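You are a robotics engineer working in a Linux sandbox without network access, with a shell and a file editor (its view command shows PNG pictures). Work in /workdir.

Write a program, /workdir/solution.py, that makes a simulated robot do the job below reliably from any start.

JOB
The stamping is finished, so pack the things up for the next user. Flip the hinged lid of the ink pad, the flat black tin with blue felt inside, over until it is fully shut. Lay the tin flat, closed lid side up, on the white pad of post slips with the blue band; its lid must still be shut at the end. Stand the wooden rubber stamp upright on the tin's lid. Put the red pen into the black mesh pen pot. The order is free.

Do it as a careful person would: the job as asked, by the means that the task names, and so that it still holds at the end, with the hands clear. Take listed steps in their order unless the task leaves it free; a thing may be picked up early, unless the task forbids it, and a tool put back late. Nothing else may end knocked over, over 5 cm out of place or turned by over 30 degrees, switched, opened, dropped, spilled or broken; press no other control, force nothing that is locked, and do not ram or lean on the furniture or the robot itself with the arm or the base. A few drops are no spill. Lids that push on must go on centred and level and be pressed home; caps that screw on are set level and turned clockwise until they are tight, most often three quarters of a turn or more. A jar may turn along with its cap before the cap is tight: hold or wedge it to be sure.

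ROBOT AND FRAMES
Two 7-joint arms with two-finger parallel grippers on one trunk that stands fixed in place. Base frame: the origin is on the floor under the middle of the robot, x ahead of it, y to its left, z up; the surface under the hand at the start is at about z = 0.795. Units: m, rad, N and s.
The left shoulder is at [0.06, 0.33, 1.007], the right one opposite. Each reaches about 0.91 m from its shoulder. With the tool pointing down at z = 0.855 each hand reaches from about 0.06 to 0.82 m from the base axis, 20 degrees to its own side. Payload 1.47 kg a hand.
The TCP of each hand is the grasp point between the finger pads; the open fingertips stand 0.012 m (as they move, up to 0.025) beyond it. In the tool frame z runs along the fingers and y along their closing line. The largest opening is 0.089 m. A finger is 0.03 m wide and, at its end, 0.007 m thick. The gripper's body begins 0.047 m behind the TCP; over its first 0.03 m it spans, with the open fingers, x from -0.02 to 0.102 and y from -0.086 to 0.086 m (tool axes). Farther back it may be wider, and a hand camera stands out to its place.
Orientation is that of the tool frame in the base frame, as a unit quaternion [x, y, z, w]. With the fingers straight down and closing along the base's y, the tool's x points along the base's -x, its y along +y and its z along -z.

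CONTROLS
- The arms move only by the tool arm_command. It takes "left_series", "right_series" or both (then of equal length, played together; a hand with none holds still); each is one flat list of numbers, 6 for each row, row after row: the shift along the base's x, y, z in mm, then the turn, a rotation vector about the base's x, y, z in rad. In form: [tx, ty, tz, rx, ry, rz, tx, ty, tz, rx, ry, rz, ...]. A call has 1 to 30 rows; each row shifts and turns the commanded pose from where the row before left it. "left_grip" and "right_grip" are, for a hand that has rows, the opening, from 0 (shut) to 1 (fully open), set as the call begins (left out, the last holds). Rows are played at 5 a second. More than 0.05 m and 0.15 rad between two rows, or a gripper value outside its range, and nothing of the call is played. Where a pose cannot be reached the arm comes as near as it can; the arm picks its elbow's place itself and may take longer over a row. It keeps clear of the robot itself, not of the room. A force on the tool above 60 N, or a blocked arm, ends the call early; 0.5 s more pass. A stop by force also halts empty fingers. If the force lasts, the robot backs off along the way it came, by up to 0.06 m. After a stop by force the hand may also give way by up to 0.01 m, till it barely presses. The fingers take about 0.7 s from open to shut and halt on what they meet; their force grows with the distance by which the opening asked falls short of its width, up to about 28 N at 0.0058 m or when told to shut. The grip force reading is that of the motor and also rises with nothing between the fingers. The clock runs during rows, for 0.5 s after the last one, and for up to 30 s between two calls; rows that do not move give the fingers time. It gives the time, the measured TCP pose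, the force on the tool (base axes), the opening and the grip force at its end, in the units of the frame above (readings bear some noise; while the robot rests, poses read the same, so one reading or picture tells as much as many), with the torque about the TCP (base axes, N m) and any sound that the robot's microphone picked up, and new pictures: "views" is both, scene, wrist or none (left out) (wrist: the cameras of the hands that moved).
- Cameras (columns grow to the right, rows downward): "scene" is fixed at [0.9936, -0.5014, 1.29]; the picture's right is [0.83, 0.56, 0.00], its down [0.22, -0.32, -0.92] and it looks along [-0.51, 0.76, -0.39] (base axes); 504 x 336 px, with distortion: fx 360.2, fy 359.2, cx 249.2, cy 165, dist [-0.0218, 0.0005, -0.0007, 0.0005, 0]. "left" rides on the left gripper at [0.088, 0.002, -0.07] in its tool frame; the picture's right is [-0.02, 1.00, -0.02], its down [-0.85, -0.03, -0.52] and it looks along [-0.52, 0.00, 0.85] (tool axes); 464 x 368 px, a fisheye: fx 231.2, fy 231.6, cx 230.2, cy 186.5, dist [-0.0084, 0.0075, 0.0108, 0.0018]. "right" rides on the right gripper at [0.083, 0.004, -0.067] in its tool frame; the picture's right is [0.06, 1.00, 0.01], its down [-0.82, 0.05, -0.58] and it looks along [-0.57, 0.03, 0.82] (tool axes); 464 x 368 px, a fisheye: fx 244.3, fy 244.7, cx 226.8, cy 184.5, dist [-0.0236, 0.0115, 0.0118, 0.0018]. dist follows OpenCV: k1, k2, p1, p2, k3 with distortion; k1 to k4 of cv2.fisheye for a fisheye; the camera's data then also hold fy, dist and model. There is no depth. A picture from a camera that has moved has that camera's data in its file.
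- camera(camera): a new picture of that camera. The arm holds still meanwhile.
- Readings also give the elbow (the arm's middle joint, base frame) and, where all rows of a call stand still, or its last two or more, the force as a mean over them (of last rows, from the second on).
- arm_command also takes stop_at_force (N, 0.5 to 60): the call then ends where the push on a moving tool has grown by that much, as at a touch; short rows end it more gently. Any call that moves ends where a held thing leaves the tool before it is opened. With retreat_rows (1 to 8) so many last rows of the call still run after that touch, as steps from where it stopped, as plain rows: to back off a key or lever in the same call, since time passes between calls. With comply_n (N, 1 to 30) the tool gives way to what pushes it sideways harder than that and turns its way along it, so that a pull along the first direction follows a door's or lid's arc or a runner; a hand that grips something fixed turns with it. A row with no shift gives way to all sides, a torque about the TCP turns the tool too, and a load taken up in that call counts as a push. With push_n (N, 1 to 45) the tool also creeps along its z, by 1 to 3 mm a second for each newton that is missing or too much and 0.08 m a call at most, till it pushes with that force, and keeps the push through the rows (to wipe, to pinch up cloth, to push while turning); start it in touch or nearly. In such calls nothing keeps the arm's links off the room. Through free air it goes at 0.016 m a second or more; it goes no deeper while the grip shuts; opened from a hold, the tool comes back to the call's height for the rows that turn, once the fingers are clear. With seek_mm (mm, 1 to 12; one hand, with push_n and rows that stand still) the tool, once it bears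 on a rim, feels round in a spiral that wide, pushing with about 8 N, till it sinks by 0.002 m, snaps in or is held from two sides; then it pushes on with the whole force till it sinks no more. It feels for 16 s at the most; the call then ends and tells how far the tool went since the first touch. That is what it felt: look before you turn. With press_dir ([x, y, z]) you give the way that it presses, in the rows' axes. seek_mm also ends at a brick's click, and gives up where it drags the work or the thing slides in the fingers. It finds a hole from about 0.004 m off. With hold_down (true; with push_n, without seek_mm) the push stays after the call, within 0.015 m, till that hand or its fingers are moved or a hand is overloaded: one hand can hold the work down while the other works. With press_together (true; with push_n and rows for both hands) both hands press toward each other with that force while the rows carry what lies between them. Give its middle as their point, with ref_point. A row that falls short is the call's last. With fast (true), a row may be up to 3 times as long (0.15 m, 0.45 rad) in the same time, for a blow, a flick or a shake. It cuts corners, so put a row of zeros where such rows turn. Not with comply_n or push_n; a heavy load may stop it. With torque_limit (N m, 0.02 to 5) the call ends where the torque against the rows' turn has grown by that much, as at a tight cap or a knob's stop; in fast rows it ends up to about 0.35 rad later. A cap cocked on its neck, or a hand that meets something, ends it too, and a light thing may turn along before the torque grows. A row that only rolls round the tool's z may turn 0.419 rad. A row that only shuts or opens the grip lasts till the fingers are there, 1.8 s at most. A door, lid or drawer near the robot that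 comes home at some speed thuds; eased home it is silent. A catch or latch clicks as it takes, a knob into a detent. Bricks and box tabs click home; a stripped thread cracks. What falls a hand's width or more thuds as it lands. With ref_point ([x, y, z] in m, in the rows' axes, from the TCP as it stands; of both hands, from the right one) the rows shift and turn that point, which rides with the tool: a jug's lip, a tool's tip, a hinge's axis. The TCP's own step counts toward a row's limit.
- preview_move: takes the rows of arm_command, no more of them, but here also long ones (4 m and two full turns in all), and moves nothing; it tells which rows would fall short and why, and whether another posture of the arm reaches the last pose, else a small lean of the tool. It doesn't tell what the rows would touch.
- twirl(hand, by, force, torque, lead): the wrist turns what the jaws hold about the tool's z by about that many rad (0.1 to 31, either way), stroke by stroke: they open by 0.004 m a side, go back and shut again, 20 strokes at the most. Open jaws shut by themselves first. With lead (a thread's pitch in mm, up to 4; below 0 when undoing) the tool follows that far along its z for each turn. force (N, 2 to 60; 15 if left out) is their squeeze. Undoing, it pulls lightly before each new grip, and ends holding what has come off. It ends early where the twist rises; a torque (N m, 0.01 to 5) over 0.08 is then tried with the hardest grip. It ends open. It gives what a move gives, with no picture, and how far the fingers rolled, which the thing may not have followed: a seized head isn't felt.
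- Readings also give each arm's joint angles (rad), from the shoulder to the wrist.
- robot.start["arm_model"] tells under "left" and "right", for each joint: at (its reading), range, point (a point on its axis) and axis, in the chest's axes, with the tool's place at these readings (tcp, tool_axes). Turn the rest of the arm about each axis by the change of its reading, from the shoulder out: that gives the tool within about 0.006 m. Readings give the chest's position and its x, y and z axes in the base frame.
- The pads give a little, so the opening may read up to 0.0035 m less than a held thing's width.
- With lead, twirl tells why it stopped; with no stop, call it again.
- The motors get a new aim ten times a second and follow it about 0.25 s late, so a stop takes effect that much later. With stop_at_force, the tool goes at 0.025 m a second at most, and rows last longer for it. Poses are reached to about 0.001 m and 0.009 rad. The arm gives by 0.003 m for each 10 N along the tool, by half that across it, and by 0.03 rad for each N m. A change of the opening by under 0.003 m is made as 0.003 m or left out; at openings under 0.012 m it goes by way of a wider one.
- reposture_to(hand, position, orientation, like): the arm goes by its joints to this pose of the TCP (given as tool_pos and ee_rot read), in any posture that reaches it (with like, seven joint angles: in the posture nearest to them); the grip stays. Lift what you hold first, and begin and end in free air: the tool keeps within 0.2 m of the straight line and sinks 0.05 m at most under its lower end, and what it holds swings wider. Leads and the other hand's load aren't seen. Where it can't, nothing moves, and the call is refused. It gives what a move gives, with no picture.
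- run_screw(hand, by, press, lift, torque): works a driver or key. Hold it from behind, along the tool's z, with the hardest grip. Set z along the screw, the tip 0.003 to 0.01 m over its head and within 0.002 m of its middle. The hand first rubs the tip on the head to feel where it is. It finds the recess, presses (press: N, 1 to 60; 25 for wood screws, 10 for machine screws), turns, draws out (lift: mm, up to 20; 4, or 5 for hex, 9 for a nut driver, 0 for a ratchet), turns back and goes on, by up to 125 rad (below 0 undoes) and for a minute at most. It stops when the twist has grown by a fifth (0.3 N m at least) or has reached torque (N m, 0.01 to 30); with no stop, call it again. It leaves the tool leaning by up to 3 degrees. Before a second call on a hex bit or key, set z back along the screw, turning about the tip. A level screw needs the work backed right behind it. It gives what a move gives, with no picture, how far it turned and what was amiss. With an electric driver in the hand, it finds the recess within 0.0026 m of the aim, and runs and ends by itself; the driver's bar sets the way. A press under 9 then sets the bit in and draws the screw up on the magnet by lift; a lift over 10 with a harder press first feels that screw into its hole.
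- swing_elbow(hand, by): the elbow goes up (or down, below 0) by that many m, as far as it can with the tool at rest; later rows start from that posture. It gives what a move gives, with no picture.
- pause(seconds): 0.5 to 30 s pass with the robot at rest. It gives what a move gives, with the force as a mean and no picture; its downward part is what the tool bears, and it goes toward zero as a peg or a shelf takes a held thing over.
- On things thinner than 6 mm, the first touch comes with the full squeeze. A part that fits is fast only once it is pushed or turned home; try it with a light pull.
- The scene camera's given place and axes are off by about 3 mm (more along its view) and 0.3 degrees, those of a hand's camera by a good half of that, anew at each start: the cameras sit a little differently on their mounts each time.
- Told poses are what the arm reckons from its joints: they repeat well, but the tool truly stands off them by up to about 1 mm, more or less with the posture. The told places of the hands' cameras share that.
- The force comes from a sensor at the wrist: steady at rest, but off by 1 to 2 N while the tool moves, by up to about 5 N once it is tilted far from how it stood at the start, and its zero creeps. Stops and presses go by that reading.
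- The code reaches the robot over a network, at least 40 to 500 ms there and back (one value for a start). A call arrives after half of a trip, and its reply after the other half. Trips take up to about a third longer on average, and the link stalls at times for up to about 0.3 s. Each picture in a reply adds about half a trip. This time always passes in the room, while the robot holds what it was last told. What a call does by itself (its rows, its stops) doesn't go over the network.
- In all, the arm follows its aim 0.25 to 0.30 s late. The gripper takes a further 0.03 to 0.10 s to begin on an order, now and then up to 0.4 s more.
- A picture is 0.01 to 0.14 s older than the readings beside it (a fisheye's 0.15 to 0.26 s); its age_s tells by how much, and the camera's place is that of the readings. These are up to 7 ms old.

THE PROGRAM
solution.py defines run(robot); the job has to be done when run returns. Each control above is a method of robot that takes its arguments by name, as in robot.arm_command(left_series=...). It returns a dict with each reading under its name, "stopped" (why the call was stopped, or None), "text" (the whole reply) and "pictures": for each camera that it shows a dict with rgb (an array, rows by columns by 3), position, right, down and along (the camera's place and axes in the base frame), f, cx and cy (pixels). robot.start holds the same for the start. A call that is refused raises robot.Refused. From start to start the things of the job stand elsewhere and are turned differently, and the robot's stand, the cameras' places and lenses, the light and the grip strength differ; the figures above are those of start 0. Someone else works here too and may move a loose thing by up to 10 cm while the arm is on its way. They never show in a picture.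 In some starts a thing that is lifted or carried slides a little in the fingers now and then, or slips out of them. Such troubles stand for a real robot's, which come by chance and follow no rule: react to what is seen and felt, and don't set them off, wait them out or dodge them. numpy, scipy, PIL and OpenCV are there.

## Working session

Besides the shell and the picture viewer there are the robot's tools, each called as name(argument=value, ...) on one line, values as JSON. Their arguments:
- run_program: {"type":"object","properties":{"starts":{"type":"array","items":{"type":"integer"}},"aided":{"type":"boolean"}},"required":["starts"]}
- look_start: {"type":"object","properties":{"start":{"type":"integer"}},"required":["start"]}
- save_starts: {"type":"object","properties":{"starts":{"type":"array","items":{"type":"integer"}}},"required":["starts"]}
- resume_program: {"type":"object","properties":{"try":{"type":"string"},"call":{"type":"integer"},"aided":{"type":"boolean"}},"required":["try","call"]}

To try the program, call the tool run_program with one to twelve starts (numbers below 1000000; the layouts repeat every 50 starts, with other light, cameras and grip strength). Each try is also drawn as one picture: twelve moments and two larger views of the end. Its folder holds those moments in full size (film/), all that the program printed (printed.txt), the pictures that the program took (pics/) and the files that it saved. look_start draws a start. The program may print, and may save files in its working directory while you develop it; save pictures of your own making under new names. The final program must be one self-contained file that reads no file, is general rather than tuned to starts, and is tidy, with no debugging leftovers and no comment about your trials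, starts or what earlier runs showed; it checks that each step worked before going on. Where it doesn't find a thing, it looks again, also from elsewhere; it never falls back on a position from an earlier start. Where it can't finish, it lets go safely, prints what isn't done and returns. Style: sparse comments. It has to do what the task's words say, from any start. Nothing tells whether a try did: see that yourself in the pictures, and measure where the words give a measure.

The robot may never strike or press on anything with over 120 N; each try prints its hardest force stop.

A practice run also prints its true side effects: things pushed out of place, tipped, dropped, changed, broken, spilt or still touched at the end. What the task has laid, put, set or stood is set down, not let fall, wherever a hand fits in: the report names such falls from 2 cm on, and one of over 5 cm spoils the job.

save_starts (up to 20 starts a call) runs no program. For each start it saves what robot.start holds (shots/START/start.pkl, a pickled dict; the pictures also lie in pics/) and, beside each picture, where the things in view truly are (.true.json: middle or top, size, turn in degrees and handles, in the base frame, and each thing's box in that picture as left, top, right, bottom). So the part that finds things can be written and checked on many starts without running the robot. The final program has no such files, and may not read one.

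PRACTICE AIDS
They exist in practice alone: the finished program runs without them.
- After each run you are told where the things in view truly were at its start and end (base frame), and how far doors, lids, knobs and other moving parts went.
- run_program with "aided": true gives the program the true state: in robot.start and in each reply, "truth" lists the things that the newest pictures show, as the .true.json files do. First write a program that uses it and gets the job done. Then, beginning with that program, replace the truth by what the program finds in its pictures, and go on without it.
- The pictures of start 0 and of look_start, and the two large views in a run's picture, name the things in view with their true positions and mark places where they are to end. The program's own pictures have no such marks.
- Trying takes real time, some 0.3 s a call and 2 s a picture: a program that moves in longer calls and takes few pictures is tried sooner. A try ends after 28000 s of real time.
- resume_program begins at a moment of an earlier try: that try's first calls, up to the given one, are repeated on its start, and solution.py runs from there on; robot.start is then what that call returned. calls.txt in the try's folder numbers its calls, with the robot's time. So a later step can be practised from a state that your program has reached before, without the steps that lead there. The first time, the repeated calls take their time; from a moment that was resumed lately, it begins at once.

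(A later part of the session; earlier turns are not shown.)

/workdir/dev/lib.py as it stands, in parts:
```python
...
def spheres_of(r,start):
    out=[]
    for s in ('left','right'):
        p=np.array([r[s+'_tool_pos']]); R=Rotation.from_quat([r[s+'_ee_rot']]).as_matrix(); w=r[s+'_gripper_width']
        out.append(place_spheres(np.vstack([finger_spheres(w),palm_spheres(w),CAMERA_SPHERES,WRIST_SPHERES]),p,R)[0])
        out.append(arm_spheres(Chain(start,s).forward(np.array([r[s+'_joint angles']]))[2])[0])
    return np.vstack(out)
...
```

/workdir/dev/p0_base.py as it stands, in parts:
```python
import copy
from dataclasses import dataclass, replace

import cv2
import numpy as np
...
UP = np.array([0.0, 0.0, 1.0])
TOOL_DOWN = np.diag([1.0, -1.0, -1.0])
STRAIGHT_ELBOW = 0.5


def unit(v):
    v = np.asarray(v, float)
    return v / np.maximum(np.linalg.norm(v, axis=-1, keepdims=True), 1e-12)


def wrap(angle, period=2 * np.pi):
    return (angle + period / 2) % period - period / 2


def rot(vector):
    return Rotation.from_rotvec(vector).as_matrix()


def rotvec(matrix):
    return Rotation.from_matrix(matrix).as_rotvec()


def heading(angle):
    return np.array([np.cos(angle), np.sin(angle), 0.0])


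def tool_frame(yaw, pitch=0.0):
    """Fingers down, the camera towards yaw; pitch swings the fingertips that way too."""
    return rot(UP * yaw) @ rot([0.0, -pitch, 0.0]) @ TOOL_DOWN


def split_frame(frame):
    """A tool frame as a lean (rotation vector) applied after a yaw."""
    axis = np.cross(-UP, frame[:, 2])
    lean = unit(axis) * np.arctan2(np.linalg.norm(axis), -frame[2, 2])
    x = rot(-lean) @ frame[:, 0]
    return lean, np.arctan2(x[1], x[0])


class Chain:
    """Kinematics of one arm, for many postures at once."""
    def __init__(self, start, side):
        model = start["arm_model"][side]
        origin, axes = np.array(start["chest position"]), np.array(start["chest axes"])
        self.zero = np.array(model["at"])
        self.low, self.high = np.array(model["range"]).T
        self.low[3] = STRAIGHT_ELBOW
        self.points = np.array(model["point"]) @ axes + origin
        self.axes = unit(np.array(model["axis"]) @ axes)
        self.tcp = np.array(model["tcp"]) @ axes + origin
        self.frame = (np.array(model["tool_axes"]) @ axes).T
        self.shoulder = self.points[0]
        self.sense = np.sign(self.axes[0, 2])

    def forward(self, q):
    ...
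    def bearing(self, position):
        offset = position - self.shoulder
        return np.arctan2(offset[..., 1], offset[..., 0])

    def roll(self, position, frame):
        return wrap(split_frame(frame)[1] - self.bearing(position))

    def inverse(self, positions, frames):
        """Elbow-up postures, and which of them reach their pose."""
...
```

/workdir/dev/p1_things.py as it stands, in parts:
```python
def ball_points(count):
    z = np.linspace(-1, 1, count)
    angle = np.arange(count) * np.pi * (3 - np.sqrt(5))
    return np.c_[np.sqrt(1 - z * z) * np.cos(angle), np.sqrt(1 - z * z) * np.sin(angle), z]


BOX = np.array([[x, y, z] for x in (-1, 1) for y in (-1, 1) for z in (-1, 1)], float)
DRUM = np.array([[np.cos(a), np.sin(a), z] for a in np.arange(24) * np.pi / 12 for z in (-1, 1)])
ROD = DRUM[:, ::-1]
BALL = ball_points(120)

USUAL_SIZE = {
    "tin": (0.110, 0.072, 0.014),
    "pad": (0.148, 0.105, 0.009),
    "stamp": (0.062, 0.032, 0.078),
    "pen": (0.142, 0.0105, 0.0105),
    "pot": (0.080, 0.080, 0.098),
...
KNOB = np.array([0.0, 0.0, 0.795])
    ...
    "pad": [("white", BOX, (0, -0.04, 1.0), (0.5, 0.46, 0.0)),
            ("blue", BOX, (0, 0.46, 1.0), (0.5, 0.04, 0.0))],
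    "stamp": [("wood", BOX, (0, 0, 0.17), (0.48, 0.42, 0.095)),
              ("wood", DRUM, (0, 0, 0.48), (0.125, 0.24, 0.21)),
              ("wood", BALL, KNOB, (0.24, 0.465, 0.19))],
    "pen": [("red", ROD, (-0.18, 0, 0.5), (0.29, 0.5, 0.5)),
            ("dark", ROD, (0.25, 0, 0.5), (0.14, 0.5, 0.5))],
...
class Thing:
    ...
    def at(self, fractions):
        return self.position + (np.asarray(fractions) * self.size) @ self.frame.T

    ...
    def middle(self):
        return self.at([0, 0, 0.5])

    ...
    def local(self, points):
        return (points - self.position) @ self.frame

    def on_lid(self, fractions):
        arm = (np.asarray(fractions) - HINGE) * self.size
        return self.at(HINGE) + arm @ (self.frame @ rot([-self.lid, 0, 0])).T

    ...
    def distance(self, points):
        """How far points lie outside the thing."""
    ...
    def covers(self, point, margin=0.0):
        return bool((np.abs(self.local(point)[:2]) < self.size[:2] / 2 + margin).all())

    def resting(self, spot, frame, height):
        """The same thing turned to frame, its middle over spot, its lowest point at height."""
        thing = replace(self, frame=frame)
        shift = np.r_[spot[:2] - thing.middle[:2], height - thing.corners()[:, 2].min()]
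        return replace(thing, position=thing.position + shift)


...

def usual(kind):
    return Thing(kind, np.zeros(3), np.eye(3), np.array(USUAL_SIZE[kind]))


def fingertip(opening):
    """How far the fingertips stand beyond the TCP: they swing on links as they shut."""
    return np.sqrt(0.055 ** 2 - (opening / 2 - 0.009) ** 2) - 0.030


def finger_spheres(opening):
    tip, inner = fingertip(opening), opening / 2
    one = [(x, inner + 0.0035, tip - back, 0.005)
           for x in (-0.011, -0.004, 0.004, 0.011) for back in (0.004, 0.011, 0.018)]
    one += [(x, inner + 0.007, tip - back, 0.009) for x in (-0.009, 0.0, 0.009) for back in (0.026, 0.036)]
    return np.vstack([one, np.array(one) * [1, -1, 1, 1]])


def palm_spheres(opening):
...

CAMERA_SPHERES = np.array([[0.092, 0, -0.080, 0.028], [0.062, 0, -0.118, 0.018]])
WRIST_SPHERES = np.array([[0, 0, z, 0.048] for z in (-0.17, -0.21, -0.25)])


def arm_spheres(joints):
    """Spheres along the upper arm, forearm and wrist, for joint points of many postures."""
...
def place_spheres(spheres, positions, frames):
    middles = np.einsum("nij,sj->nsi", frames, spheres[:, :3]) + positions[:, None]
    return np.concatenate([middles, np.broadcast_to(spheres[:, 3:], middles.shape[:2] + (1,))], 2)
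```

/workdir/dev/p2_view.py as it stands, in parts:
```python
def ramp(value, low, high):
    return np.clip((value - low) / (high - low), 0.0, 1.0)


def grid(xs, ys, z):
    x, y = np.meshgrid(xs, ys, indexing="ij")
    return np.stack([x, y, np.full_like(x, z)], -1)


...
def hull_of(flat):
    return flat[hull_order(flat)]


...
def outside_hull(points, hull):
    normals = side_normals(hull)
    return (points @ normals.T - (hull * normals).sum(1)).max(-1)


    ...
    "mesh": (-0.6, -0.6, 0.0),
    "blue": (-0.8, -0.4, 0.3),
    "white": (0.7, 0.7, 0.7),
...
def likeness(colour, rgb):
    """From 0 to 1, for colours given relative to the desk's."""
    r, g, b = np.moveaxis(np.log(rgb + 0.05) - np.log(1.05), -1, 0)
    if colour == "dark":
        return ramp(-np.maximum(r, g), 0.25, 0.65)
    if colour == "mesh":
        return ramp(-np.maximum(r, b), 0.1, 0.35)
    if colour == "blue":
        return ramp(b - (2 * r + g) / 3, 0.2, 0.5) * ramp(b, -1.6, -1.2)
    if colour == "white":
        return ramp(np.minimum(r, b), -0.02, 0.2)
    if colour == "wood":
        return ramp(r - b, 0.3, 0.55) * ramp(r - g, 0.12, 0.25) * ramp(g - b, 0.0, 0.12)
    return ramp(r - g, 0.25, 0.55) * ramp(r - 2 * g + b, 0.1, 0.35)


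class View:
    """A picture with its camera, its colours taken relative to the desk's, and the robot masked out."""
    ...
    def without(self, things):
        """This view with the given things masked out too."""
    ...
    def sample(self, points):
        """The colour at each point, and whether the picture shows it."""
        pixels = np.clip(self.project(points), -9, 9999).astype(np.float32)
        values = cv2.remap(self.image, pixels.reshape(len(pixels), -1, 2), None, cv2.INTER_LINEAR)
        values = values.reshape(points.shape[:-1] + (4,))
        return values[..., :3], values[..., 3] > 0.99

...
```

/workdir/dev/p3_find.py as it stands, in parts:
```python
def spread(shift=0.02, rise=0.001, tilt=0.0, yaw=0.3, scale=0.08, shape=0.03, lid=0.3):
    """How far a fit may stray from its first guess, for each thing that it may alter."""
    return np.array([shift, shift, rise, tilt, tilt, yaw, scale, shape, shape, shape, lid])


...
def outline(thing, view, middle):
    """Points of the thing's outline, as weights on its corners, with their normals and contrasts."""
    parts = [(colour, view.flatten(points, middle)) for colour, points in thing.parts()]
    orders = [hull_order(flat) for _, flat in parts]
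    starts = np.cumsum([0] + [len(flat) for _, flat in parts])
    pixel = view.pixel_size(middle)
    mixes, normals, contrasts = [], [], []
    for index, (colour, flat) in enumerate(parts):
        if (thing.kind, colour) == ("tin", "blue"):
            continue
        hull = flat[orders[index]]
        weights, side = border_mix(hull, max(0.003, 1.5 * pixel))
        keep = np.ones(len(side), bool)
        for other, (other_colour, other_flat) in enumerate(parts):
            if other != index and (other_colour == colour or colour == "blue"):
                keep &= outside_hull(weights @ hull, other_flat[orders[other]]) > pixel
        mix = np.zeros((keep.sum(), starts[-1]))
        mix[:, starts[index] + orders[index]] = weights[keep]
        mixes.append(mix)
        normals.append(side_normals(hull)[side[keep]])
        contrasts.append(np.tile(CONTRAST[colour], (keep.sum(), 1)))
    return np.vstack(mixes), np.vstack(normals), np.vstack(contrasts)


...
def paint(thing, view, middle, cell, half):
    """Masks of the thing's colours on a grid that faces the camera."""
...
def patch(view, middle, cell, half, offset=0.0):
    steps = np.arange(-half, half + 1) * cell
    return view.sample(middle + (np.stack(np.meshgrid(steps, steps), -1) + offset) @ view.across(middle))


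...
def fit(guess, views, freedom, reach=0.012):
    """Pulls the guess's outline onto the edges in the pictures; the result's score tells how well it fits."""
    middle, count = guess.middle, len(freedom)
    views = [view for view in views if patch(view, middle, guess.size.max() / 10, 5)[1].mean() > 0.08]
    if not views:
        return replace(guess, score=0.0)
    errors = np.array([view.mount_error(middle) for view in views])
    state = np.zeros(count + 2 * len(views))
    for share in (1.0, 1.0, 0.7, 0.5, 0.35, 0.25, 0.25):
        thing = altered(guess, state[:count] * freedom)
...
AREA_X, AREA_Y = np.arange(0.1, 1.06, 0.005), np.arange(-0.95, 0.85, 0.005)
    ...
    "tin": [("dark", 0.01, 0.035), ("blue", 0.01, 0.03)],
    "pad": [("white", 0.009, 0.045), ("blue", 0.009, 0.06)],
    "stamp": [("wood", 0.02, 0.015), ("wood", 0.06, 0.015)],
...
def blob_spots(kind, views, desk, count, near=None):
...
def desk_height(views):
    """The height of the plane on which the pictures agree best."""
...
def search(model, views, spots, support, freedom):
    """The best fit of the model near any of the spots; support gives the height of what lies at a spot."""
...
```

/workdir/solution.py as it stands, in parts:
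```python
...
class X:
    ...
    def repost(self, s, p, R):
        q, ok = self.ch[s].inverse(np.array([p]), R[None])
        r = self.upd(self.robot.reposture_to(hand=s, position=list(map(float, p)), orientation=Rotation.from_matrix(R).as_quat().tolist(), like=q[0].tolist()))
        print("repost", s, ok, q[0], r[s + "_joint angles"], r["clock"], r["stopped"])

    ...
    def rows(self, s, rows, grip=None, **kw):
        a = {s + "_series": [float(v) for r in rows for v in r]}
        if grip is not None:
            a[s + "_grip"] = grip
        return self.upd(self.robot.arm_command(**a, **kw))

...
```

View /workdir/view/a.png

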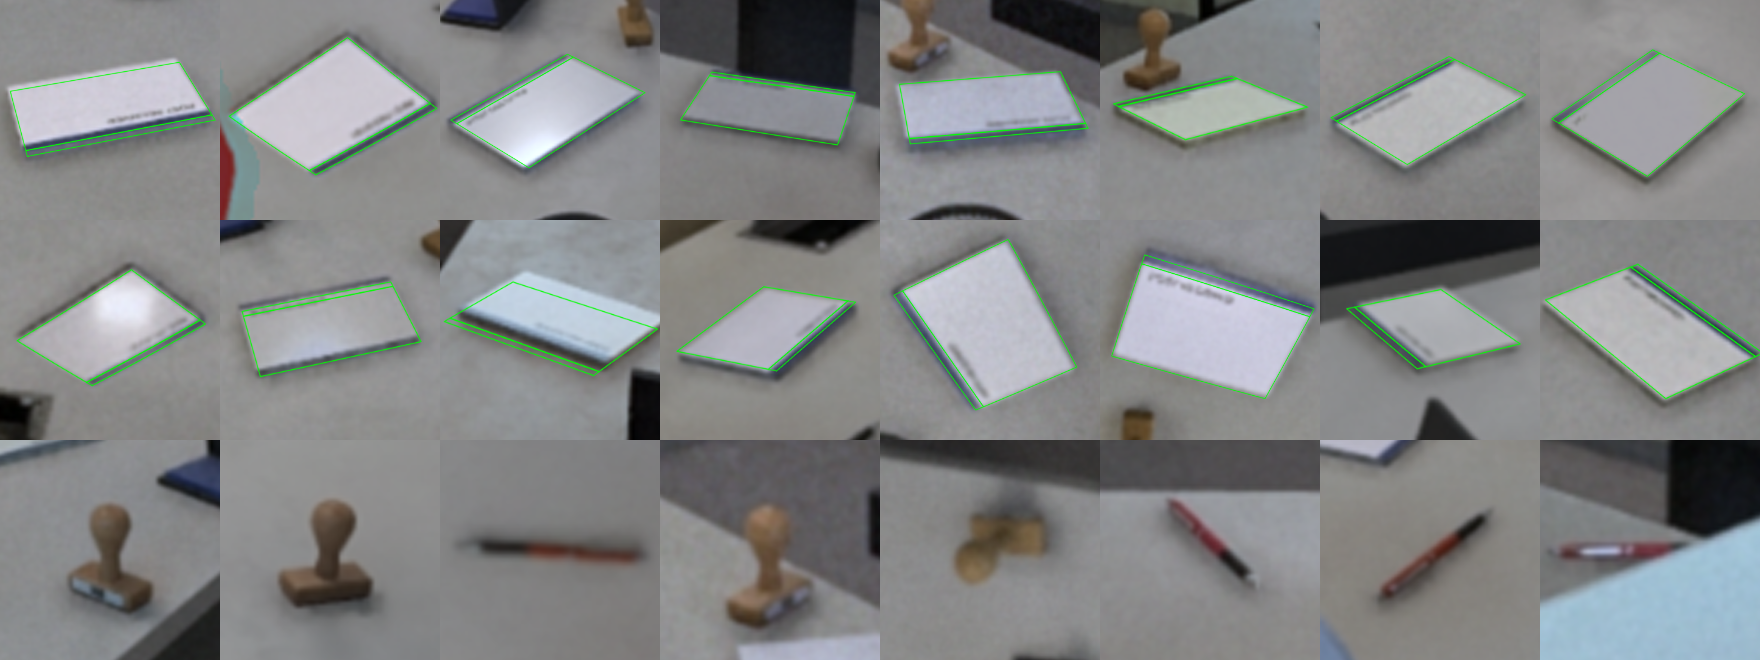

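```bash
cd /workdir; cat > dev/ed.py <<'E'
def sub(f,*pairs):
    f='/workdir/dev/'+f; s=open(f).read()
    for a,b in zip(pairs[::2],pairs[1::2]):
        assert s.count(a)==1,(f,s.count(a),a)
        s=s.replace(a,b)
    open(f,'w').write(s)
E
cd dev; python3 - <<'E'
from ed import sub
sub('p2_view.py','''    "blue": (-0.8, -0.4, 0.3),''','''    "band": (-0.8, -0.4, 0.3),''',
'''    if colour == "white":
        return ramp(np.minimum(r, b), -0.02, 0.2)''','''    if colour == "band":
        return ramp(b - r, 0.0, 0.15) * ramp(-r, 0.05, 0.25) * ramp(b, -1.1, -0.8)
    if colour == "white":
        return ramp(np.minimum(r, b), -0.02, 0.2)''',
'ramp(r - b, 0.3, 0.55) * ramp(r - g, 0.12, 0.25) * ramp(g - b, 0.0, 0.12)','ramp(r - b, 0.18, 0.38) * ramp(r - g, 0.06, 0.16) * ramp(g - b, 0.02, 0.12)',
'ramp(r - g, 0.25, 0.55) * ramp(r - 2 * g + b, 0.1, 0.35)','ramp(r - g, 0.14, 0.34) * ramp(r - 2 * g + b, 0.1, 0.28)')
sub('p1_things.py','("blue", BOX, (0, 0.46, 1.0), (0.5, 0.04, 0.0))','("band", BOX, (0, 0.46, 0.55), (0.5, 0.04, 0.45))',
'BALL = ball_points(120)','PEAR = np.vstack([ball_points(120), DRUM[::4] * [0.5, 0.5, 1.55]])',
'''("wood", DRUM, (0, 0, 0.48), (0.125, 0.24, 0.21)),
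              ("wood", BALL, KNOB, (0.24, 0.465, 0.19))''','''("wood", DRUM, (0, 0, 0.42), (0.125, 0.24, 0.15)),
              ("wood", PEAR, KNOB, (0.245, 0.475, 0.195))''',
'''("red", ROD, (-0.18, 0, 0.5), (0.29, 0.5, 0.5))''','''("red", ROD, (-0.16, 0, 0.5), (0.27, 0.5, 0.5))''')
sub('p3_find.py','if (thing.kind, colour) == ("tin", "blue"):','if colour == "blue":','or colour == "blue"):','or colour == "band"):','("blue", 0.009, 0.06)','("band", 0.009, 0.06)')
E
cat > p4_robot.py <<'E'


FULL_OPENING = 0.089
FINGER_HALF_WIDTH = 0.015


class Setback(Exception):
    """A step didn't work out; look again before going on."""


class Hand:
    def __init__(self, rig, side):
        self.rig, self.side = rig, side
        self.chain = Chain(rig.robot.start, side)
        self.outward = np.sign(self.chain.shoulder[1])
        self.position, self.frame = self.measured()
        self.load = None

    def reading(self, name):
        return self.rig.readings[f"{self.side}_{name}"]

    def measured(self):
        return np.array(self.reading("tool_pos")), Rotation.from_quat(self.reading("ee_rot")).as_matrix()

    @property
    def opening(self):
        return self.reading("gripper_width")

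    def held(self):
        return placed(self.load, self.position, self.frame)

    def spheres(self):
        position, frame = self.measured()
        joints = self.chain.forward(np.array([self.reading("joint angles")]))[2]
        return np.vstack([place_spheres(hand_spheres(self.opening), position[None], frame[None])[0],
                          arm_spheres(joints)[0]])

    def play(self, poses, opening=None, **options):
        """Goes through the poses, one a row; tells why it stopped short, if it did."""
        if opening is not None:
            options[f"{self.side}_grip"] = min(opening / FULL_OPENING, 1.0)
        for first in range(0, len(poses), 30):
            series = []
            aim = self.position, self.frame
            for position, frame in poses[first:first + 30]:
                series += np.r_[(position - aim[0]) * 1000, rotvec(frame @ aim[1].T)].tolist()
                aim = position, frame
            stopped = self.rig.call("arm_command", **{f"{self.side}_series": series}, **options)["stopped"]
            position, frame = self.measured()
            miss = np.linalg.norm(position - aim[0]) + 0.1 * angle_between(frame, aim[1])
            self.position, self.frame = (position, frame) if stopped or miss > 0.01 else aim
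            if self.load is not None and (self.opening < 0.4 * self.load.size[1] or "left the tool" in str(stopped)):
                raise Setback(f"the {self.load.kind} slipped out of the fingers")
            if stopped or miss > 0.01:
                return stopped or "it fell short"
        return None

    def line(self, position, frame=None, step=0.02):
        frame = self.frame if frame is None else frame
        return subdivided([(self.position, self.frame), (position, frame)], step)

    def move(self, poses, opening=None):
        stopped = self.play(poses, opening)
        if stopped:
            raise Setback(f"the {self.side} hand was held up: {stopped}")

    def rise(self, by, step=0.02):
        self.move(self.line(self.position + UP * by, step=step))

    def feel(self, position, force, step):
        """Goes towards position; tells whether it met something on the way."""
        stopped = self.play(self.line(position, step=step), stop_at_force=force)
        if stopped and "force" not in stopped:
            raise Setback(f"the {self.side} hand was held up: {stopped}")
        return bool(stopped)

    def touch(self, position, margin):
        """Comes down gently to a touch expected at position; gives how much higher it came, or None."""
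        if self.position[2] > position[2] + margin + 0.002:
            self.feel(position + UP * margin, 4.0, 0.004)
        for _ in range(4):
            before = self.position[2]
            if not self.feel(position - UP * margin, 3.0, 0.0012):
                return None
            if before - self.position[2] < 0.001:
                break
        return self.position[2] - position[2]

    def grip(self, opening):
        self.play([(self.position, self.frame)], opening)

    def reposture(self, position, frame):
        posture = self.chain.inverse(position[None], frame[None])[0][0]
        self.rig.call("reposture_to", hand=self.side, position=position.tolist(),
                      orientation=Rotation.from_matrix(frame).as_quat().tolist(), like=posture.tolist())
        self.position, self.frame = self.measured()


class Rig:
    """The robot with its two hands, its latest readings and what it has heard."""

    def __init__(self, robot):
        self.robot, self.readings, self.heard = robot, robot.start, ""
        self.hands = [Hand(self, "right"), Hand(self, "left")]

    def call(self, control, **arguments):
        try:
            self.readings = getattr(self.robot, control)(**arguments)
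        except self.robot.Refused as refusal:
            raise Setback(f"{control} was refused: {refusal}") from refusal
        self.heard += str(self.readings.get("heard", ""))
        return self.readings

    def other(self, hand):
        return self.hands[1 - self.hands.index(hand)]

    def views(self, desk):
        spheres = np.vstack([hand.spheres() for hand in self.hands])
        loads = [hand.held() for hand in self.hands if hand.load is not None]
        return [View(picture, spheres, desk).without(loads) for picture in self.readings["pictures"].values()]

    def look(self, hands, desk, scene=False):
        self.call("arm_command", views="both" if scene else "wrist",
                  **{f"{hand.side}_series": [0.0] * 6 for hand in hands})
        return self.views(desk)


def subdivided(poses, step):
    """Rows along the poses that are no longer than step and turn as gently."""
    rows = []
    for (start, start_frame), (end, end_frame) in zip(poses, poses[1:]):
        turn = rotvec(end_frame @ start_frame.T)
        count = max(np.ceil(np.linalg.norm(end - start) / step), np.ceil(np.linalg.norm(turn) / 0.13), 1)
        rows += [(start + share * (end - start), rot(share * turn) @ start_frame)
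                 for share in np.arange(1, count + 1) / count]
    return rows
E
python3 - <<'E'
from ed import sub
sub('p0_base.py','''def heading(''','''def angle_between(frame, other):
    return np.linalg.norm(rotvec(frame @ other.T))


def heading(''')
sub('p1_things.py','''CAMERA_SPHERES = np.array([[0.092, 0, -0.080, 0.028], [0.062, 0, -0.118, 0.018]])
WRIST_SPHERES = np.array([[0, 0, z, 0.048] for z in (-0.17, -0.21, -0.25)])
''','''def hand_spheres(opening):
    """Middles and radii, in the tool frame, of spheres that cover the hand; the fingers come first."""
    camera = [(0.092, 0, -0.080, 0.028), (0.062, 0, -0.118, 0.018)]
    wrist = [(0, 0, z, 0.048) for z in (-0.17, -0.21, -0.25)]
    return np.vstack([finger_spheres(opening), palm_spheres(opening), camera, wrist])


FINGER_SPHERES = len(finger_spheres(0.0))
''','''def usual(kind):''','''def placed(thing, position, frame):
    """A thing that is given in some frame, seen from outside that frame."""
    return replace(thing, position=position + frame @ thing.position, frame=frame @ thing.frame)


def seen_from(thing, position, frame):
    return placed(thing, -frame.T @ position, frame.T)


def tool_pose(load, thing):
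    """Where the tool is when its load lies like thing."""
    frame = thing.frame @ load.frame.T
    return thing.position - frame @ load.position, frame


def moved_by(thing, other):
    return np.linalg.norm(replace(thing, size=other.size).corners() - other.corners(), axis=1).max()


def usual(kind):''')
sub('lib.py','np.vstack([finger_spheres(w),palm_spheres(w),CAMERA_SPHERES,WRIST_SPHERES])','hand_spheres(w)')
E
cat > p5_desk.py <<'E'


SURE, LIKELY = 0.72, 0.45


def lookup(chart, points):
    """Values of a chart of the desk under the points."""
    rows = np.clip(((points[..., 0] - AREA_X[0]) / 0.005).round().astype(int), 0, len(AREA_X) - 1)
    columns = np.clip(((points[..., 1] - AREA_Y[0]) / 0.005).round().astype(int), 0, len(AREA_Y) - 1)
    return chart[rows, columns]


def depth_inside(mask):
    inside, outside = (cv2.distanceTransform(part.astype(np.uint8), cv2.DIST_L2, 5) for part in (mask, ~mask))
    return (inside - outside) * 0.005


class Desk:
    """What is known of the desk and of the things on it."""

    def __init__(self, height):
        self.height = height
        self.height_error = 0.008
        self.things = {}
        self.bare = np.zeros((len(AREA_X), len(AREA_Y)), bool)
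        self.room = None

    def support(self, kind, spot):
        """The height of what would bear a thing of this kind at spot."""
        below = {"tin": ["pad"], "stamp": ["pad", "tin"], "pen": ["pad", "tin"]}.get(kind, [])
        tops = [thing.at(UP)[2] for thing in map(self.things.get, below) if thing and thing.covers(spot)]
        return max(tops, default=self.height)

    def find(self, kind, views, anywhere=False, shift=0.01):
        """Looks for a thing where it was, then round about or anywhere."""
        known = self.things.get(kind)
        best, spots = usual(kind), []
        freedom = spread(rise=self.height_error)
        if known:
            riders = [thing for thing in self.things.values()
                      if thing.middle[2] > known.at(UP)[2] and known.covers(thing.middle, 0.03)]
            views = [view.without(riders) for view in views]
            best = fit(known, views, spread(shift, self.height_error, yaw=0.1, scale=0.025, shape=0.012))
            freedom = spread(rise=self.height_error, scale=0.025, shape=0.012)
            spots = [known.middle * [1, 1, 0]]
        if best.score < SURE:
            spots += blob_spots(kind, views, self.height, 4 if anywhere else 2, None if anywhere else known.middle)
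            found = search(known or best, views, spots, lambda spot: self.support(kind, spot), freedom)
            if found.score > best.score + 0.05:
                best = found
        if known and kind == "tin" and best.lid < 0.2 and abs(wrap(best.yaw - known.yaw)) > np.pi / 2:
            best = replace(best, frame=rot(UP * np.pi) @ best.frame)
        return best

    def follow(self, kind, views, shift=0.01):
        """Brings a thing's place up to date; gives how far it had moved."""
        thing = self.find(kind, views, shift=shift)
        if thing.score < LIKELY:
            raise Setback(f"the {kind} can't be made out where it was")
        moved = moved_by(thing, self.things[kind])
        self.things[kind] = thing
        return moved

    def pen_in_pot(self, views):
        """The pen as it leans in the pot, if red shows there."""
        pot, pen = self.things["pot"], self.things.get("pen") or usual("pen")
        tall = replace(pot, size=pot.size * [1.2, 1.2, 1.35])
        areas = []
        for view in views:
            rgb, seen = patch(view, tall.middle, 0.002, 60)
            inside = sum(paint(tall, view, tall.middle, 0.002, 60).values()) > 0
            if seen[inside].mean() > 0.7:
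                areas.append(likeness("red", rgb[inside & seen]).sum() * 0.002 ** 2)
        if not areas or np.median(areas) < 4e-5:
            return None
        return replace(pen.resting(pot.middle, rot([0, np.pi / 2, 0]), pot.position[2]), score=LIKELY)

    def survey(self, views):
        """Brings every thing up to date; gives the kinds that weren't found."""
        missing = ["stamp", "tin", "pad", "pot", "pen"]
        for _ in range(2):
            before = len(missing)
            for kind in list(missing):
                thing = self.find(kind, views, anywhere=True, shift=0.004)
                if kind == "pen" and thing.score < SURE and "pot" in self.things:
                    thing = self.pen_in_pot(views) or thing
                if thing.score >= LIKELY:
                    self.things[kind] = thing
                    missing.remove(kind)
            if len(missing) == before:
                break
        return missing

    def set_height(self, height, error):
        for kind, thing in self.things.items():
            self.things[kind] = thing.resting(thing.middle, thing.frame, height)
        self.height, self.height_error = height, error

    def chart(self, views, shoulders):
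        """Notes where the desk is bare, and how much room a hand has to whatever else stands about."""
        points = grid(AREA_X, AREA_Y, self.height)
        for view in views:
            rgb, seen = view.sample(points)
            shade = cv2.GaussianBlur(np.log(rgb + 0.01), (0, 0), 1.0)
            ripple = cv2.morphologyEx(shade, cv2.MORPH_GRADIENT, np.ones((3, 3))).max(2)
            tint = np.abs(shade[..., 0] - shade[..., 2])
            plain = seen & (ripple < 0.08) & (tint < 0.2) & (np.abs(shade[..., 1]) < 0.35)
            _, labels, stats, _ = cv2.connectedComponentsWithStats(plain.astype(np.uint8), connectivity=4)
            if len(stats) > 1:
                self.bare |= labels == 1 + stats[1:, cv2.CC_STAT_AREA].argmax()
        corners = np.array([thing.middle for thing in self.things.values()] + shoulders)[:, :2]
        self.room = depth_inside(self.bare | (outside_hull(points[..., :2], hull_of(corners)) < 0.09))

    def free_spots(self, radius, but=None):
        """Spots among the things where the desk is bare all round."""
        points = grid(AREA_X[::6], AREA_Y[::6], self.height).reshape(-1, 3)
        corners = np.array([thing.middle for thing in self.things.values()])[:, :2]
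        free = lookup(depth_inside(self.bare), points) > radius
        free &= outside_hull(points[:, :2], hull_of((corners[:, None] + DRUM[::6, :2] * 0.12).reshape(-1, 2))) < 0
        for kind, thing in self.things.items():
            free &= (kind == but) | (thing.distance(points) > radius + 0.03)
        return points[free]
E
cat > p6_plan.py <<'E'


@dataclass
class Grasp:
    load: Thing
    opening: float
    cost: float


@dataclass
class Plan:
    hand: Hand
    grasp: Grasp
    goal: Thing
    cost: float
    final: bool = True


def tip_pose(point, yaw, pitch, opening):
    """The tool pose that has the lowest edge of the fingertips at point."""
    frame = tool_frame(yaw, pitch)
    edge = FINGER_HALF_WIDTH * np.sin(pitch)
    return point + heading(yaw) * edge + UP * abs(edge) - frame[:, 2] * fingertip(opening), frame


def tip_height(position, frame, opening):
    return position[2] + frame[2, 2] * fingertip(opening) - FINGER_HALF_WIDTH * abs(frame[2, 0])


def grasps(thing):
    """Ways to take hold of a thing as it lies."""
    floor, width = thing.corners()[:, 2].min(), thing.size[1]
    ways = []

    def low_down(point, yaw, pitch):
        return tip_pose(np.r_[point[:2], floor + 0.001], yaw, pitch, width - 0.002)

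    if thing.kind == "tin":
        for yaw, pitch, back in product(thing.yaw + TWO_WAYS, (0.0, 0.25, 0.45, 0.6, 0.75, 0.9), (0.0, 0.012, 0.024)):
            pose = low_down(thing.middle - heading(yaw) * back, yaw, pitch)
            ways.append((pose, FULL_OPENING, 1.5 * pitch ** 2 + 0.3 * pitch + 40 * back))
    elif thing.kind == "pen":
        for yaw, pitch, along in product(thing.yaw + TWO_WAYS, (-0.3, -0.15, 0.0, 0.2, 0.4, 0.6), (-0.34, 0.32)):
            pose = low_down(thing.at([along, 0, 0.5]), yaw, pitch)
            ways.append((pose, 0.04, 3 * pitch ** 2 + 0.3 * (along > 0)))
    elif thing.upright:
        for turn, pitch in product(ALL_ROUND, (0.0, 0.3, 0.55, 0.8, 1.05)):
            frame = tool_frame(thing.yaw + turn, pitch)
            pose = thing.at(KNOB) - frame[:, 2] * 0.007, frame
            ways.append((pose, 0.075, 0.7 * pitch ** 2 + 0.5 * abs(np.sin(turn))))
    else:
        along = np.arctan2(thing.frame[1, 2], thing.frame[0, 2])
        for yaw, pitch in product(along + TWO_WAYS, (-0.35, -0.2, 0.0, 0.3, 0.6, 0.85)):
            ways.append((low_down(thing.at(KNOB), yaw, pitch), 0.06, pitch ** 2))
    return [Grasp(seen_from(thing, *pose), opening, cost) for pose, opening, cost in ways]


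def goals_on(thing, base):
    """Poses of a thing on top of base, with their costs: best square to it, centred and not jutting out."""
    goals = []
    for turn, shift in product(ALL_ROUND, ((0, 0), (0.1, 0), (-0.1, 0), (0, 0.1), (0, -0.1))):
        goal = replace(thing, position=base.at([*shift, 1]), frame=rot(UP * (base.yaw + turn)))
        foot = base.local(goal.at(BOX[::2] * [0.5, 0.5, 0]))
        jut = max((np.abs(foot[:, :2]) - base.size[:2] / 2).max(), 0)
        askew = abs(np.sin(turn)) + 0.5 * abs(np.sin(2 * turn))
        goals.append((goal, 100 * jut + (1.2 if thing.kind == "tin" else 0.3) * askew + 0.8 * any(shift)))
    return goals


def goals_in(pen, pot):
    """Poses of the pen standing on the pot's floor, on either end, leaning a little."""
    goals = []
    for yaw, end, lean in product(ALL_ROUND, (-1, 1), (-0.35, -0.2, 0.0, 0.2, 0.35)):
        goal = pen.resting(pot.middle, rot(UP * yaw) @ rot([0, end * np.pi / 2 + lean, 0]), pot.position[2] + 0.003)
        axis = goal.frame[:, 0]
        shift = axis * (goal.middle[2] - pot.middle[2]) / axis[2] * [1, 1, 0]
        goals.append((replace(goal, position=goal.position + shift), 3 * lean ** 2))
    return goals


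def release_opening(load):
    return min(load.size[1] + 0.028, FULL_OPENING)


class Planner:
    def __init__(self, rig, desk):
        self.rig, self.desk = rig, desk
        self.eye = np.array(rig.robot.start["pictures"]["scene"]["position"])
        self.parked = {}

    def body(self, hand, positions, frames, opening):
        postures, reached = hand.chain.inverse(positions, frames)
        arm = arm_spheres(hand.chain.forward(postures)[2])
        return np.concatenate([place_spheres(hand_spheres(opening), positions, frames), arm], 1), postures, reached

    def parking(self, hand):
        """A pose out of the way of the other hand and of the scene camera, and the arm's spheres there."""
        if hand not in self.parked:
            choices = list(product((0.8, 1.2, 0.4, 1.6, 0.0), (0.3, 0.42), (0.32, 0.45)))
            positions = np.array([np.r_[hand.chain.shoulder[:2], self.desk.height + height]
                                  + heading(hand.outward * bearing) * radius for bearing, radius, height in choices])
            frames = np.array([tool_frame(hand.outward * bearing) for bearing, _, _ in choices])
            spheres = self.body(hand, positions, frames, FULL_OPENING)[0]
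            offsets = spheres[..., :3] - self.eye
            hidden = 0.03 * np.arange(len(choices))
            for thing in self.desk.things.values():
                sight = unit(thing.middle - self.eye)
                ahead = np.maximum(offsets @ sight, 0)
                miss = np.linalg.norm(offsets - ahead[..., None] * sight, axis=2) - spheres[..., 3]
                hidden += (miss < 0.02 + 0.08 * ahead).any(1)
            best = hidden.argmin()
            self.parked[hand] = positions[best], frames[best], spheres[best]
        return self.parked[hand]

    def strain(self, hand, poses, opening, ignore=(), fingers_on=()):
        """What each tool pose costs in posture and tightness; infinite if it can't be had."""
        positions, frames = (np.array(part) for part in zip(*poses))
        spheres, postures, possible = self.body(hand, positions, frames, opening)
        middles, radii = spheres[..., :3], spheres[0, :, 3]
        finger = np.arange(len(radii)) < FINGER_SPHERES
        gaps = np.where(finger, 1.0, middles[..., 2] - self.desk.height)
        for kind, thing in self.desk.things.items():
            if kind not in ignore:
                gaps = np.minimum(gaps, np.where(finger & (kind in fingers_on), 1.0, thing.distance(middles)))
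        gaps = np.minimum(gaps, np.where(middles[..., 2] < hand.chain.shoulder[2],
                                         np.linalg.norm((middles - hand.chain.shoulder)[..., :2], axis=2) - 0.08, 1.0))
        bulky = radii > 0.02
        others = self.parking(self.rig.other(hand))[2][bulky]
        apart = np.linalg.norm(middles[:, bulky, None] - others[:, :3], axis=3) - others[:, 3]
        gaps[:, bulky] = np.minimum(gaps[:, bulky], apart.min(2) - 0.04)
        slack = ((gaps - radii) / np.where(radii > 0.04, 0.05, 0.02)).min(1)
        intrusion = (radii - lookup(self.desk.room, middles)) * (middles[..., 2] - radii < self.desk.height + 0.25)
        cost = 2.5 * (1 - np.clip(slack, 0, 1)) ** 2 + np.clip(25 * intrusion.max(1), 0, 2.0)
        cost += ramp(-postures[:, 3], -0.95, -0.58) + 1.5 * ramp(np.abs(postures[:, 6]), 1.5, 3.0) ** 2
        cost += 0.3 * np.abs(postures[:, 4]) + 0.8 * np.abs(postures[:, 2]) + 0.05 * np.abs(postures[:, 6])
        return np.where(possible & (slack > 0.15), cost, np.inf)

    def best_pair(self, hand, ways, goals):
        """The cheapest plan from grasps whose own costs are settled."""
        pairs = []
        for grasp, (goal, cost) in product(ways, goals):
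            position, frame = tool_pose(grasp.load, goal)
            if frame[2, 2] < -0.1 and np.linalg.norm(position - 0.247 * frame[:, 2] - hand.chain.shoulder) < 0.725:
                pairs.append((grasp.cost + cost + 0.5 * (1 + frame[2, 2]), grasp, goal, (position, frame)))
        pairs.sort(key=lambda pair: pair[0])
        best = Plan(hand, None, None, np.inf)
        for first in range(0, len(pairs), 300):
            costs, ways, targets, poses = zip(*pairs[first:first + 300])
            if costs[0] > best.cost - 0.1:
                break
            load = ways[0].load
            costs = costs + self.strain(hand, poses, release_opening(load), [load.kind], ["pad"])
            if costs.min() < best.cost:
                best = Plan(hand, ways[costs.argmin()], targets[costs.argmin()], costs.min())
        return best

    def direct(self, thing, goals):
        """The best way for one hand to take a thing to one of its goals."""
        plans, ways = [], grasps(thing)
        here = moved_by(thing, self.desk.things[thing.kind]) < 0.001
        for hand in self.rig.hands:
            strains = self.strain(hand, [tool_pose(grasp.load, thing) for grasp in ways], ways[0].opening,
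                                  [] if here else [thing.kind], [thing.kind, "pad"])
            usable = [replace(grasp, cost=grasp.cost + strain) for grasp, strain in zip(ways, strains)
                      if strain < np.inf]
            plans.append(self.best_pair(hand, usable, goals))
        return min(plans, key=lambda plan: plan.cost)

    def stopovers(self, thing, towards):
        """Poses on the bare desk from which the hand nearest to towards can take a thing on."""
        hand = min(self.rig.hands, key=lambda hand: np.linalg.norm(towards - hand.chain.shoulder))
        spots = self.desk.free_spots(thing.size[0] / 2 + 0.025, thing.kind)
        costs = 4 * np.abs(np.linalg.norm((spots - hand.chain.shoulder)[:, :2], axis=1) - 0.55)
        costs += np.linalg.norm(spots - thing.middle, axis=1)
        for other in self.desk.things.values():
            costs += (other.kind != thing.kind) * ramp(-other.distance(spots), -0.16, -0.08)
        return [(thing.resting(spots[index], rot(UP * (hand.chain.bearing(spots[index]) + turn)), self.desk.height),
                 costs[index] + 0.8 * abs(np.sin(turn)))
                for index in np.argsort(costs)[:60] for turn in ALL_ROUND[::3]]

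    def transfer(self, thing, goals):
        """The next carry of a thing: straight to a goal or, if that is awkward, to a stopover."""
        plan = self.direct(thing, goals)
        if plan.cost > 2.5:
            first = self.direct(thing, self.stopovers(thing, goals[0][0].middle))
            if first.cost < np.inf and first.cost + self.direct(first.goal, goals).cost + 0.8 < plan.cost:
                plan = replace(first, final=False)
        if plan.cost == np.inf:
            raise Setback(f"no hand can take the {thing.kind} to its place")
        return plan

    def route(self, hand, position, frame):
        """Rows to a pose that keep the arm and its load above whatever lies on the way."""
        chain, step = hand.chain, 0.04 if hand.load is None else 0.025
        leans = [split_frame(each)[0] for each in (hand.frame, frame)]
        rolls = chain.roll(hand.position, hand.frame), chain.roll(position, frame)
        swing = abs(rolls[1] - rolls[0]) + np.linalg.norm(leans[1] - leans[0])
        shares = np.linspace(0, 1, 2 + int(max(np.linalg.norm(position - hand.position) / step, swing / 0.11)))
        positions = hand.position + np.outer(shares, position - hand.position)
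        offsets = (positions - chain.shoulder) * [1, 1, 0]
        radii = np.linalg.norm(offsets, axis=1)
        positions += unit(offsets) * np.maximum(min(radii[0], radii[-1], 0.4) - radii, 0)[:, None]
        frames = np.array([rot(leans[0] + share * (leans[1] - leans[0]))
                           @ tool_frame(chain.bearing(point) + rolls[0] + share * (rolls[1] - rolls[0]))
                           for share, point in zip(shares, positions)])
        spheres = self.body(hand, positions, frames, FULL_OPENING)[0]
        if hand.load is not None:
            corners = np.c_[hand.load.corners(), np.zeros(len(hand.load.corners()))]
            spheres = np.concatenate([spheres, place_spheres(corners, positions, frames)], 1)
        ground = np.where(lookup(self.desk.room, spheres) < spheres[..., 3], 0.06, 0.015) + self.desk.height
        for thing in self.desk.things.values():
            reach = np.linalg.norm((thing.corners() - thing.middle)[:, :2], axis=1).max()
            near = np.linalg.norm(spheres[..., :2] - thing.middle[:2], axis=2) < reach + spheres[..., 3] + 0.06
            ground = np.maximum(ground, near * thing.corners()[:, 2].max())
        needed = positions[:, 2] + (ground + 0.025 + spheres[..., 3] - spheres[..., 2]).max(1)
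        heights = np.maximum(needed, positions[:, 2])
        heights = np.minimum(np.maximum.accumulate(heights), np.maximum.accumulate(heights[::-1])[::-1])
        rows = np.arange(len(shares))
        positions[:, 2] = (heights - 0.02 * np.abs(rows[:, None] - rows)).max(1)
        poses = list(zip(positions, frames))
        return (subdivided([(hand.position, hand.frame), poses[0]], step) + subdivided(poses, 0.048)
                + subdivided([poses[-1], (position, frame)], step))
E
cat > p7_job.py <<'E'


# Places (ahead, to the left) from which the right and the left hand look over the desk.
LOOKOUTS = [((0.52, -0.30), (0.52, 0.22)), ((0.42, -0.55), (0.60, 0.00)),
            ((0.62, -0.10), (0.45, 0.42)), ((0.35, -0.25), (0.33, 0.15))]
STEPS = {
    "lid": "shutting the ink pad's lid",
    "tin": "laying the ink pad on the post slips",
    "pen": "putting the pen into the pot",
    "stamp": "standing the stamp on the ink pad",
}
DESTINATION = {"tin": "pad", "stamp": "tin", "pen": "pot"}


def lid_push(tin, yaw, pitch):
    """Tool poses that bring shut fingers from behind the open lid down along its arc."""
    frame = tool_frame(tin.yaw + yaw, pitch)
    poses = []
    for angle, gap in [(tin.lid, 0.022)] + [(angle, 0.0) for angle in np.linspace(tin.lid, 0.35, 8)]:
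        lid = replace(tin, lid=angle)
        normal = unit(lid.on_lid(UP) - lid.on_lid([0, 0, 0]))
        thickness = FINGER_HALF_WIDTH * abs(normal @ frame[:, 0]) + 0.007 * abs(normal @ frame[:, 1])
        poses.append((lid.on_lid([0, -0.3, 1]) + normal * (gap + thickness) - frame[:, 2] * fingertip(0), frame))
    return poses


class Job:
    def __init__(self, robot):
        self.rig = Rig(robot)
        self.first_views = self.rig.views(min(hand.position[2] for hand in self.rig.hands) - 0.33)
        self.desk = Desk(desk_height(self.first_views))
        self.planner = Planner(self.rig, self.desk)
        self.latched = False
        self.set_down = set()
        self.missing = list(USUAL_SIZE)

    @property
    def things(self):
        return self.desk.things

    def look(self, hand, scene=False):
        return self.rig.look([hand], self.desk.height, scene)

    def travel(self, hand, position, frame, opening=None):
        hand.move(self.planner.route(hand, position, frame), opening)

    def make_way(self, hand):
        """Parks the other hand."""
        other = self.rig.other(hand)
        position, frame, _ = self.planner.parking(other)
        if np.linalg.norm(other.position - position) > 0.02:
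            self.travel(other, position, frame, FULL_OPENING)

    def overview(self, places):
        """Pictures of the desk from both hands and the scene camera."""
        turns = sorted(zip(self.rig.hands, places), key=lambda turn: turn[0].outward * (turn[0].position[1] - turn[1][1]))
        for hand, place in turns:
            position = np.r_[place, self.desk.height + 0.33]
            frame = tool_frame(hand.chain.bearing(position) / 2, 0.5)
            if self.desk.room is not None:
                self.travel(hand, position, frame, FULL_OPENING)
            if self.desk.room is None or abs(hand.reading("joint angles")[2]) > 0.3:
                hand.reposture(position, frame)
        return self.rig.look(self.rig.hands, self.desk.height, scene=True)

    def survey(self):
        """Finds every thing anew, looking from further places while one is missing."""
        for places in LOOKOUTS:
            views = self.overview(places)
            if not self.things:
                self.desk.height = desk_height(views + self.first_views)
            missing = self.desk.survey(views)
            self.missing = missing if places is LOOKOUTS[0] else [kind for kind in missing if kind in self.missing]
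            self.desk.chart(views, [hand.chain.shoulder for hand in self.rig.hands])
            if not self.missing:
                break

    def fingertip_choice(self, points, ignore=()):
        """The hand and pose that best set shut fingertips on one of the points."""
        choices = []
        for hand in self.rig.hands:
            angles = list(product(points, ALL_ROUND[::2], (0.0, 0.3, 0.55, 0.8)))
            poses = [tip_pose(point, hand.chain.bearing(point) + yaw, pitch, 0.0) for point, yaw, pitch in angles]
            costs = self.planner.strain(hand, poses, 0.0, fingers_on=ignore) + [3 * each[2] for each in angles]
            costs += np.linalg.norm(hand.position - points[0])
            choices.append((costs.min(), hand, poses[costs.argmin()]))
        cost, hand, pose = min(choices, key=lambda choice: choice[0])
        if cost == np.inf:
            raise Setback("no hand can get its fingertips there")
        return hand, *pose

    def feel_desk(self):
        """Takes the desk's exact height by a light touch on a bare spot."""
        self.desk.set_height(np.median([thing.corners()[:, 2].min() for thing in self.things.values()]), 0.004)
        spots = self.desk.free_spots(0.05)
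        if not len(spots):
            raise Setback("no bare spot of the desk is in sight")
        nearest = np.argsort(np.linalg.norm(spots - self.things.get("tin", usual("tin")).middle, axis=1))
        hand, position, frame = self.fingertip_choice(spots[nearest[:24:3]])
        self.make_way(hand)
        self.travel(hand, position + UP * 0.05, frame, 0.0)
        above = hand.touch(position, 0.014)
        hand.rise(0.06)
        if above is None or above > 0.012:
            raise Setback("the desk wasn't felt where it was seen")
        self.desk.set_height(self.desk.height + above, 0.001)

    def tip_lid_over(self):
        angles = list(product(ALL_ROUND[::2], (0.0, 0.3, 0.55, 0.8)))
        for _ in range(5):
            paths = [lid_push(self.things["tin"], *each) for each in angles]
            costs = np.array([self.planner.strain(hand, [path[0] for path in paths], 0.0)
                              + self.planner.strain(hand, [path[-1] for path in paths], 0.0, ["tin"])
                              + [pitch + 0.4 * abs(np.sin(yaw)) for yaw, pitch in angles] for hand in self.rig.hands])
            if costs.min() == np.inf:
                raise Setback("no hand can get behind the lid")
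            side, choice = np.unravel_index(costs.argmin(), costs.shape)
            hand = self.rig.hands[side]
            self.make_way(hand)
            self.travel(hand, paths[choice][0][0] + UP * 0.06, paths[choice][0][1], 0.0)
            moved = self.desk.follow("tin", self.look(hand, scene=True))
            if self.things["tin"].lid < 0.2:
                return
            if moved < 0.015:
                path = lid_push(self.things["tin"], *angles[choice])
                hand.move(hand.line(path[0][0] + UP * 0.03, path[0][1]))
                blocked = hand.feel(path[0][0], 4.0, 0.005) or hand.play(subdivided(path, 0.005), stop_at_force=12)
                hand.rise(0.06)
                if blocked:
                    raise Setback("the fingers met something firm at the lid")
                return
        raise Setback("the tin doesn't stay where it was seen")

    def press_lid(self):
        for _ in range(5):
            hand, position, frame = self.fingertip_choice([self.things["tin"].at([0, -0.3, 1])], ["tin", "pad"])
            self.make_way(hand)
            self.travel(hand, position + UP * 0.09, frame, 0.0)
            moved = self.desk.follow("tin", self.look(hand))
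            if self.things["tin"].lid > 0.2:
                raise Setback("the lid is still up")
            if moved < 0.008:
                break
        hand.rise(-0.06)
        self.rig.heard = ""
        ajar = hand.touch(position, 0.008)
        if ajar is not None and ajar < 0.02:
            for force in (10, 20, 35, 52):
                hand.feel(position - UP * 0.025, force, 0.001)
                if "click" in self.rig.heard:
                    break
            self.latched = "click" in self.rig.heard or abs(hand.position[2] - position[2]) < 0.0018
        hand.rise(0.07)
        if not self.latched:
            raise Setback("the lid didn't catch")

    def shut_lid(self):
        if self.things["tin"].lid > 0.2:
            self.tip_lid_over()
            self.things["tin"].lid = 0.0
        self.press_lid()

    def goals(self, thing):
        base = self.things[DESTINATION[thing.kind]]
        return goals_in(thing, base) if thing.kind == "pen" else goals_on(thing, base)

    def reach_for(self, kind):
        """Brings an open hand just above a thing, following it if it is moved; gives the plan."""
        for _ in range(6):
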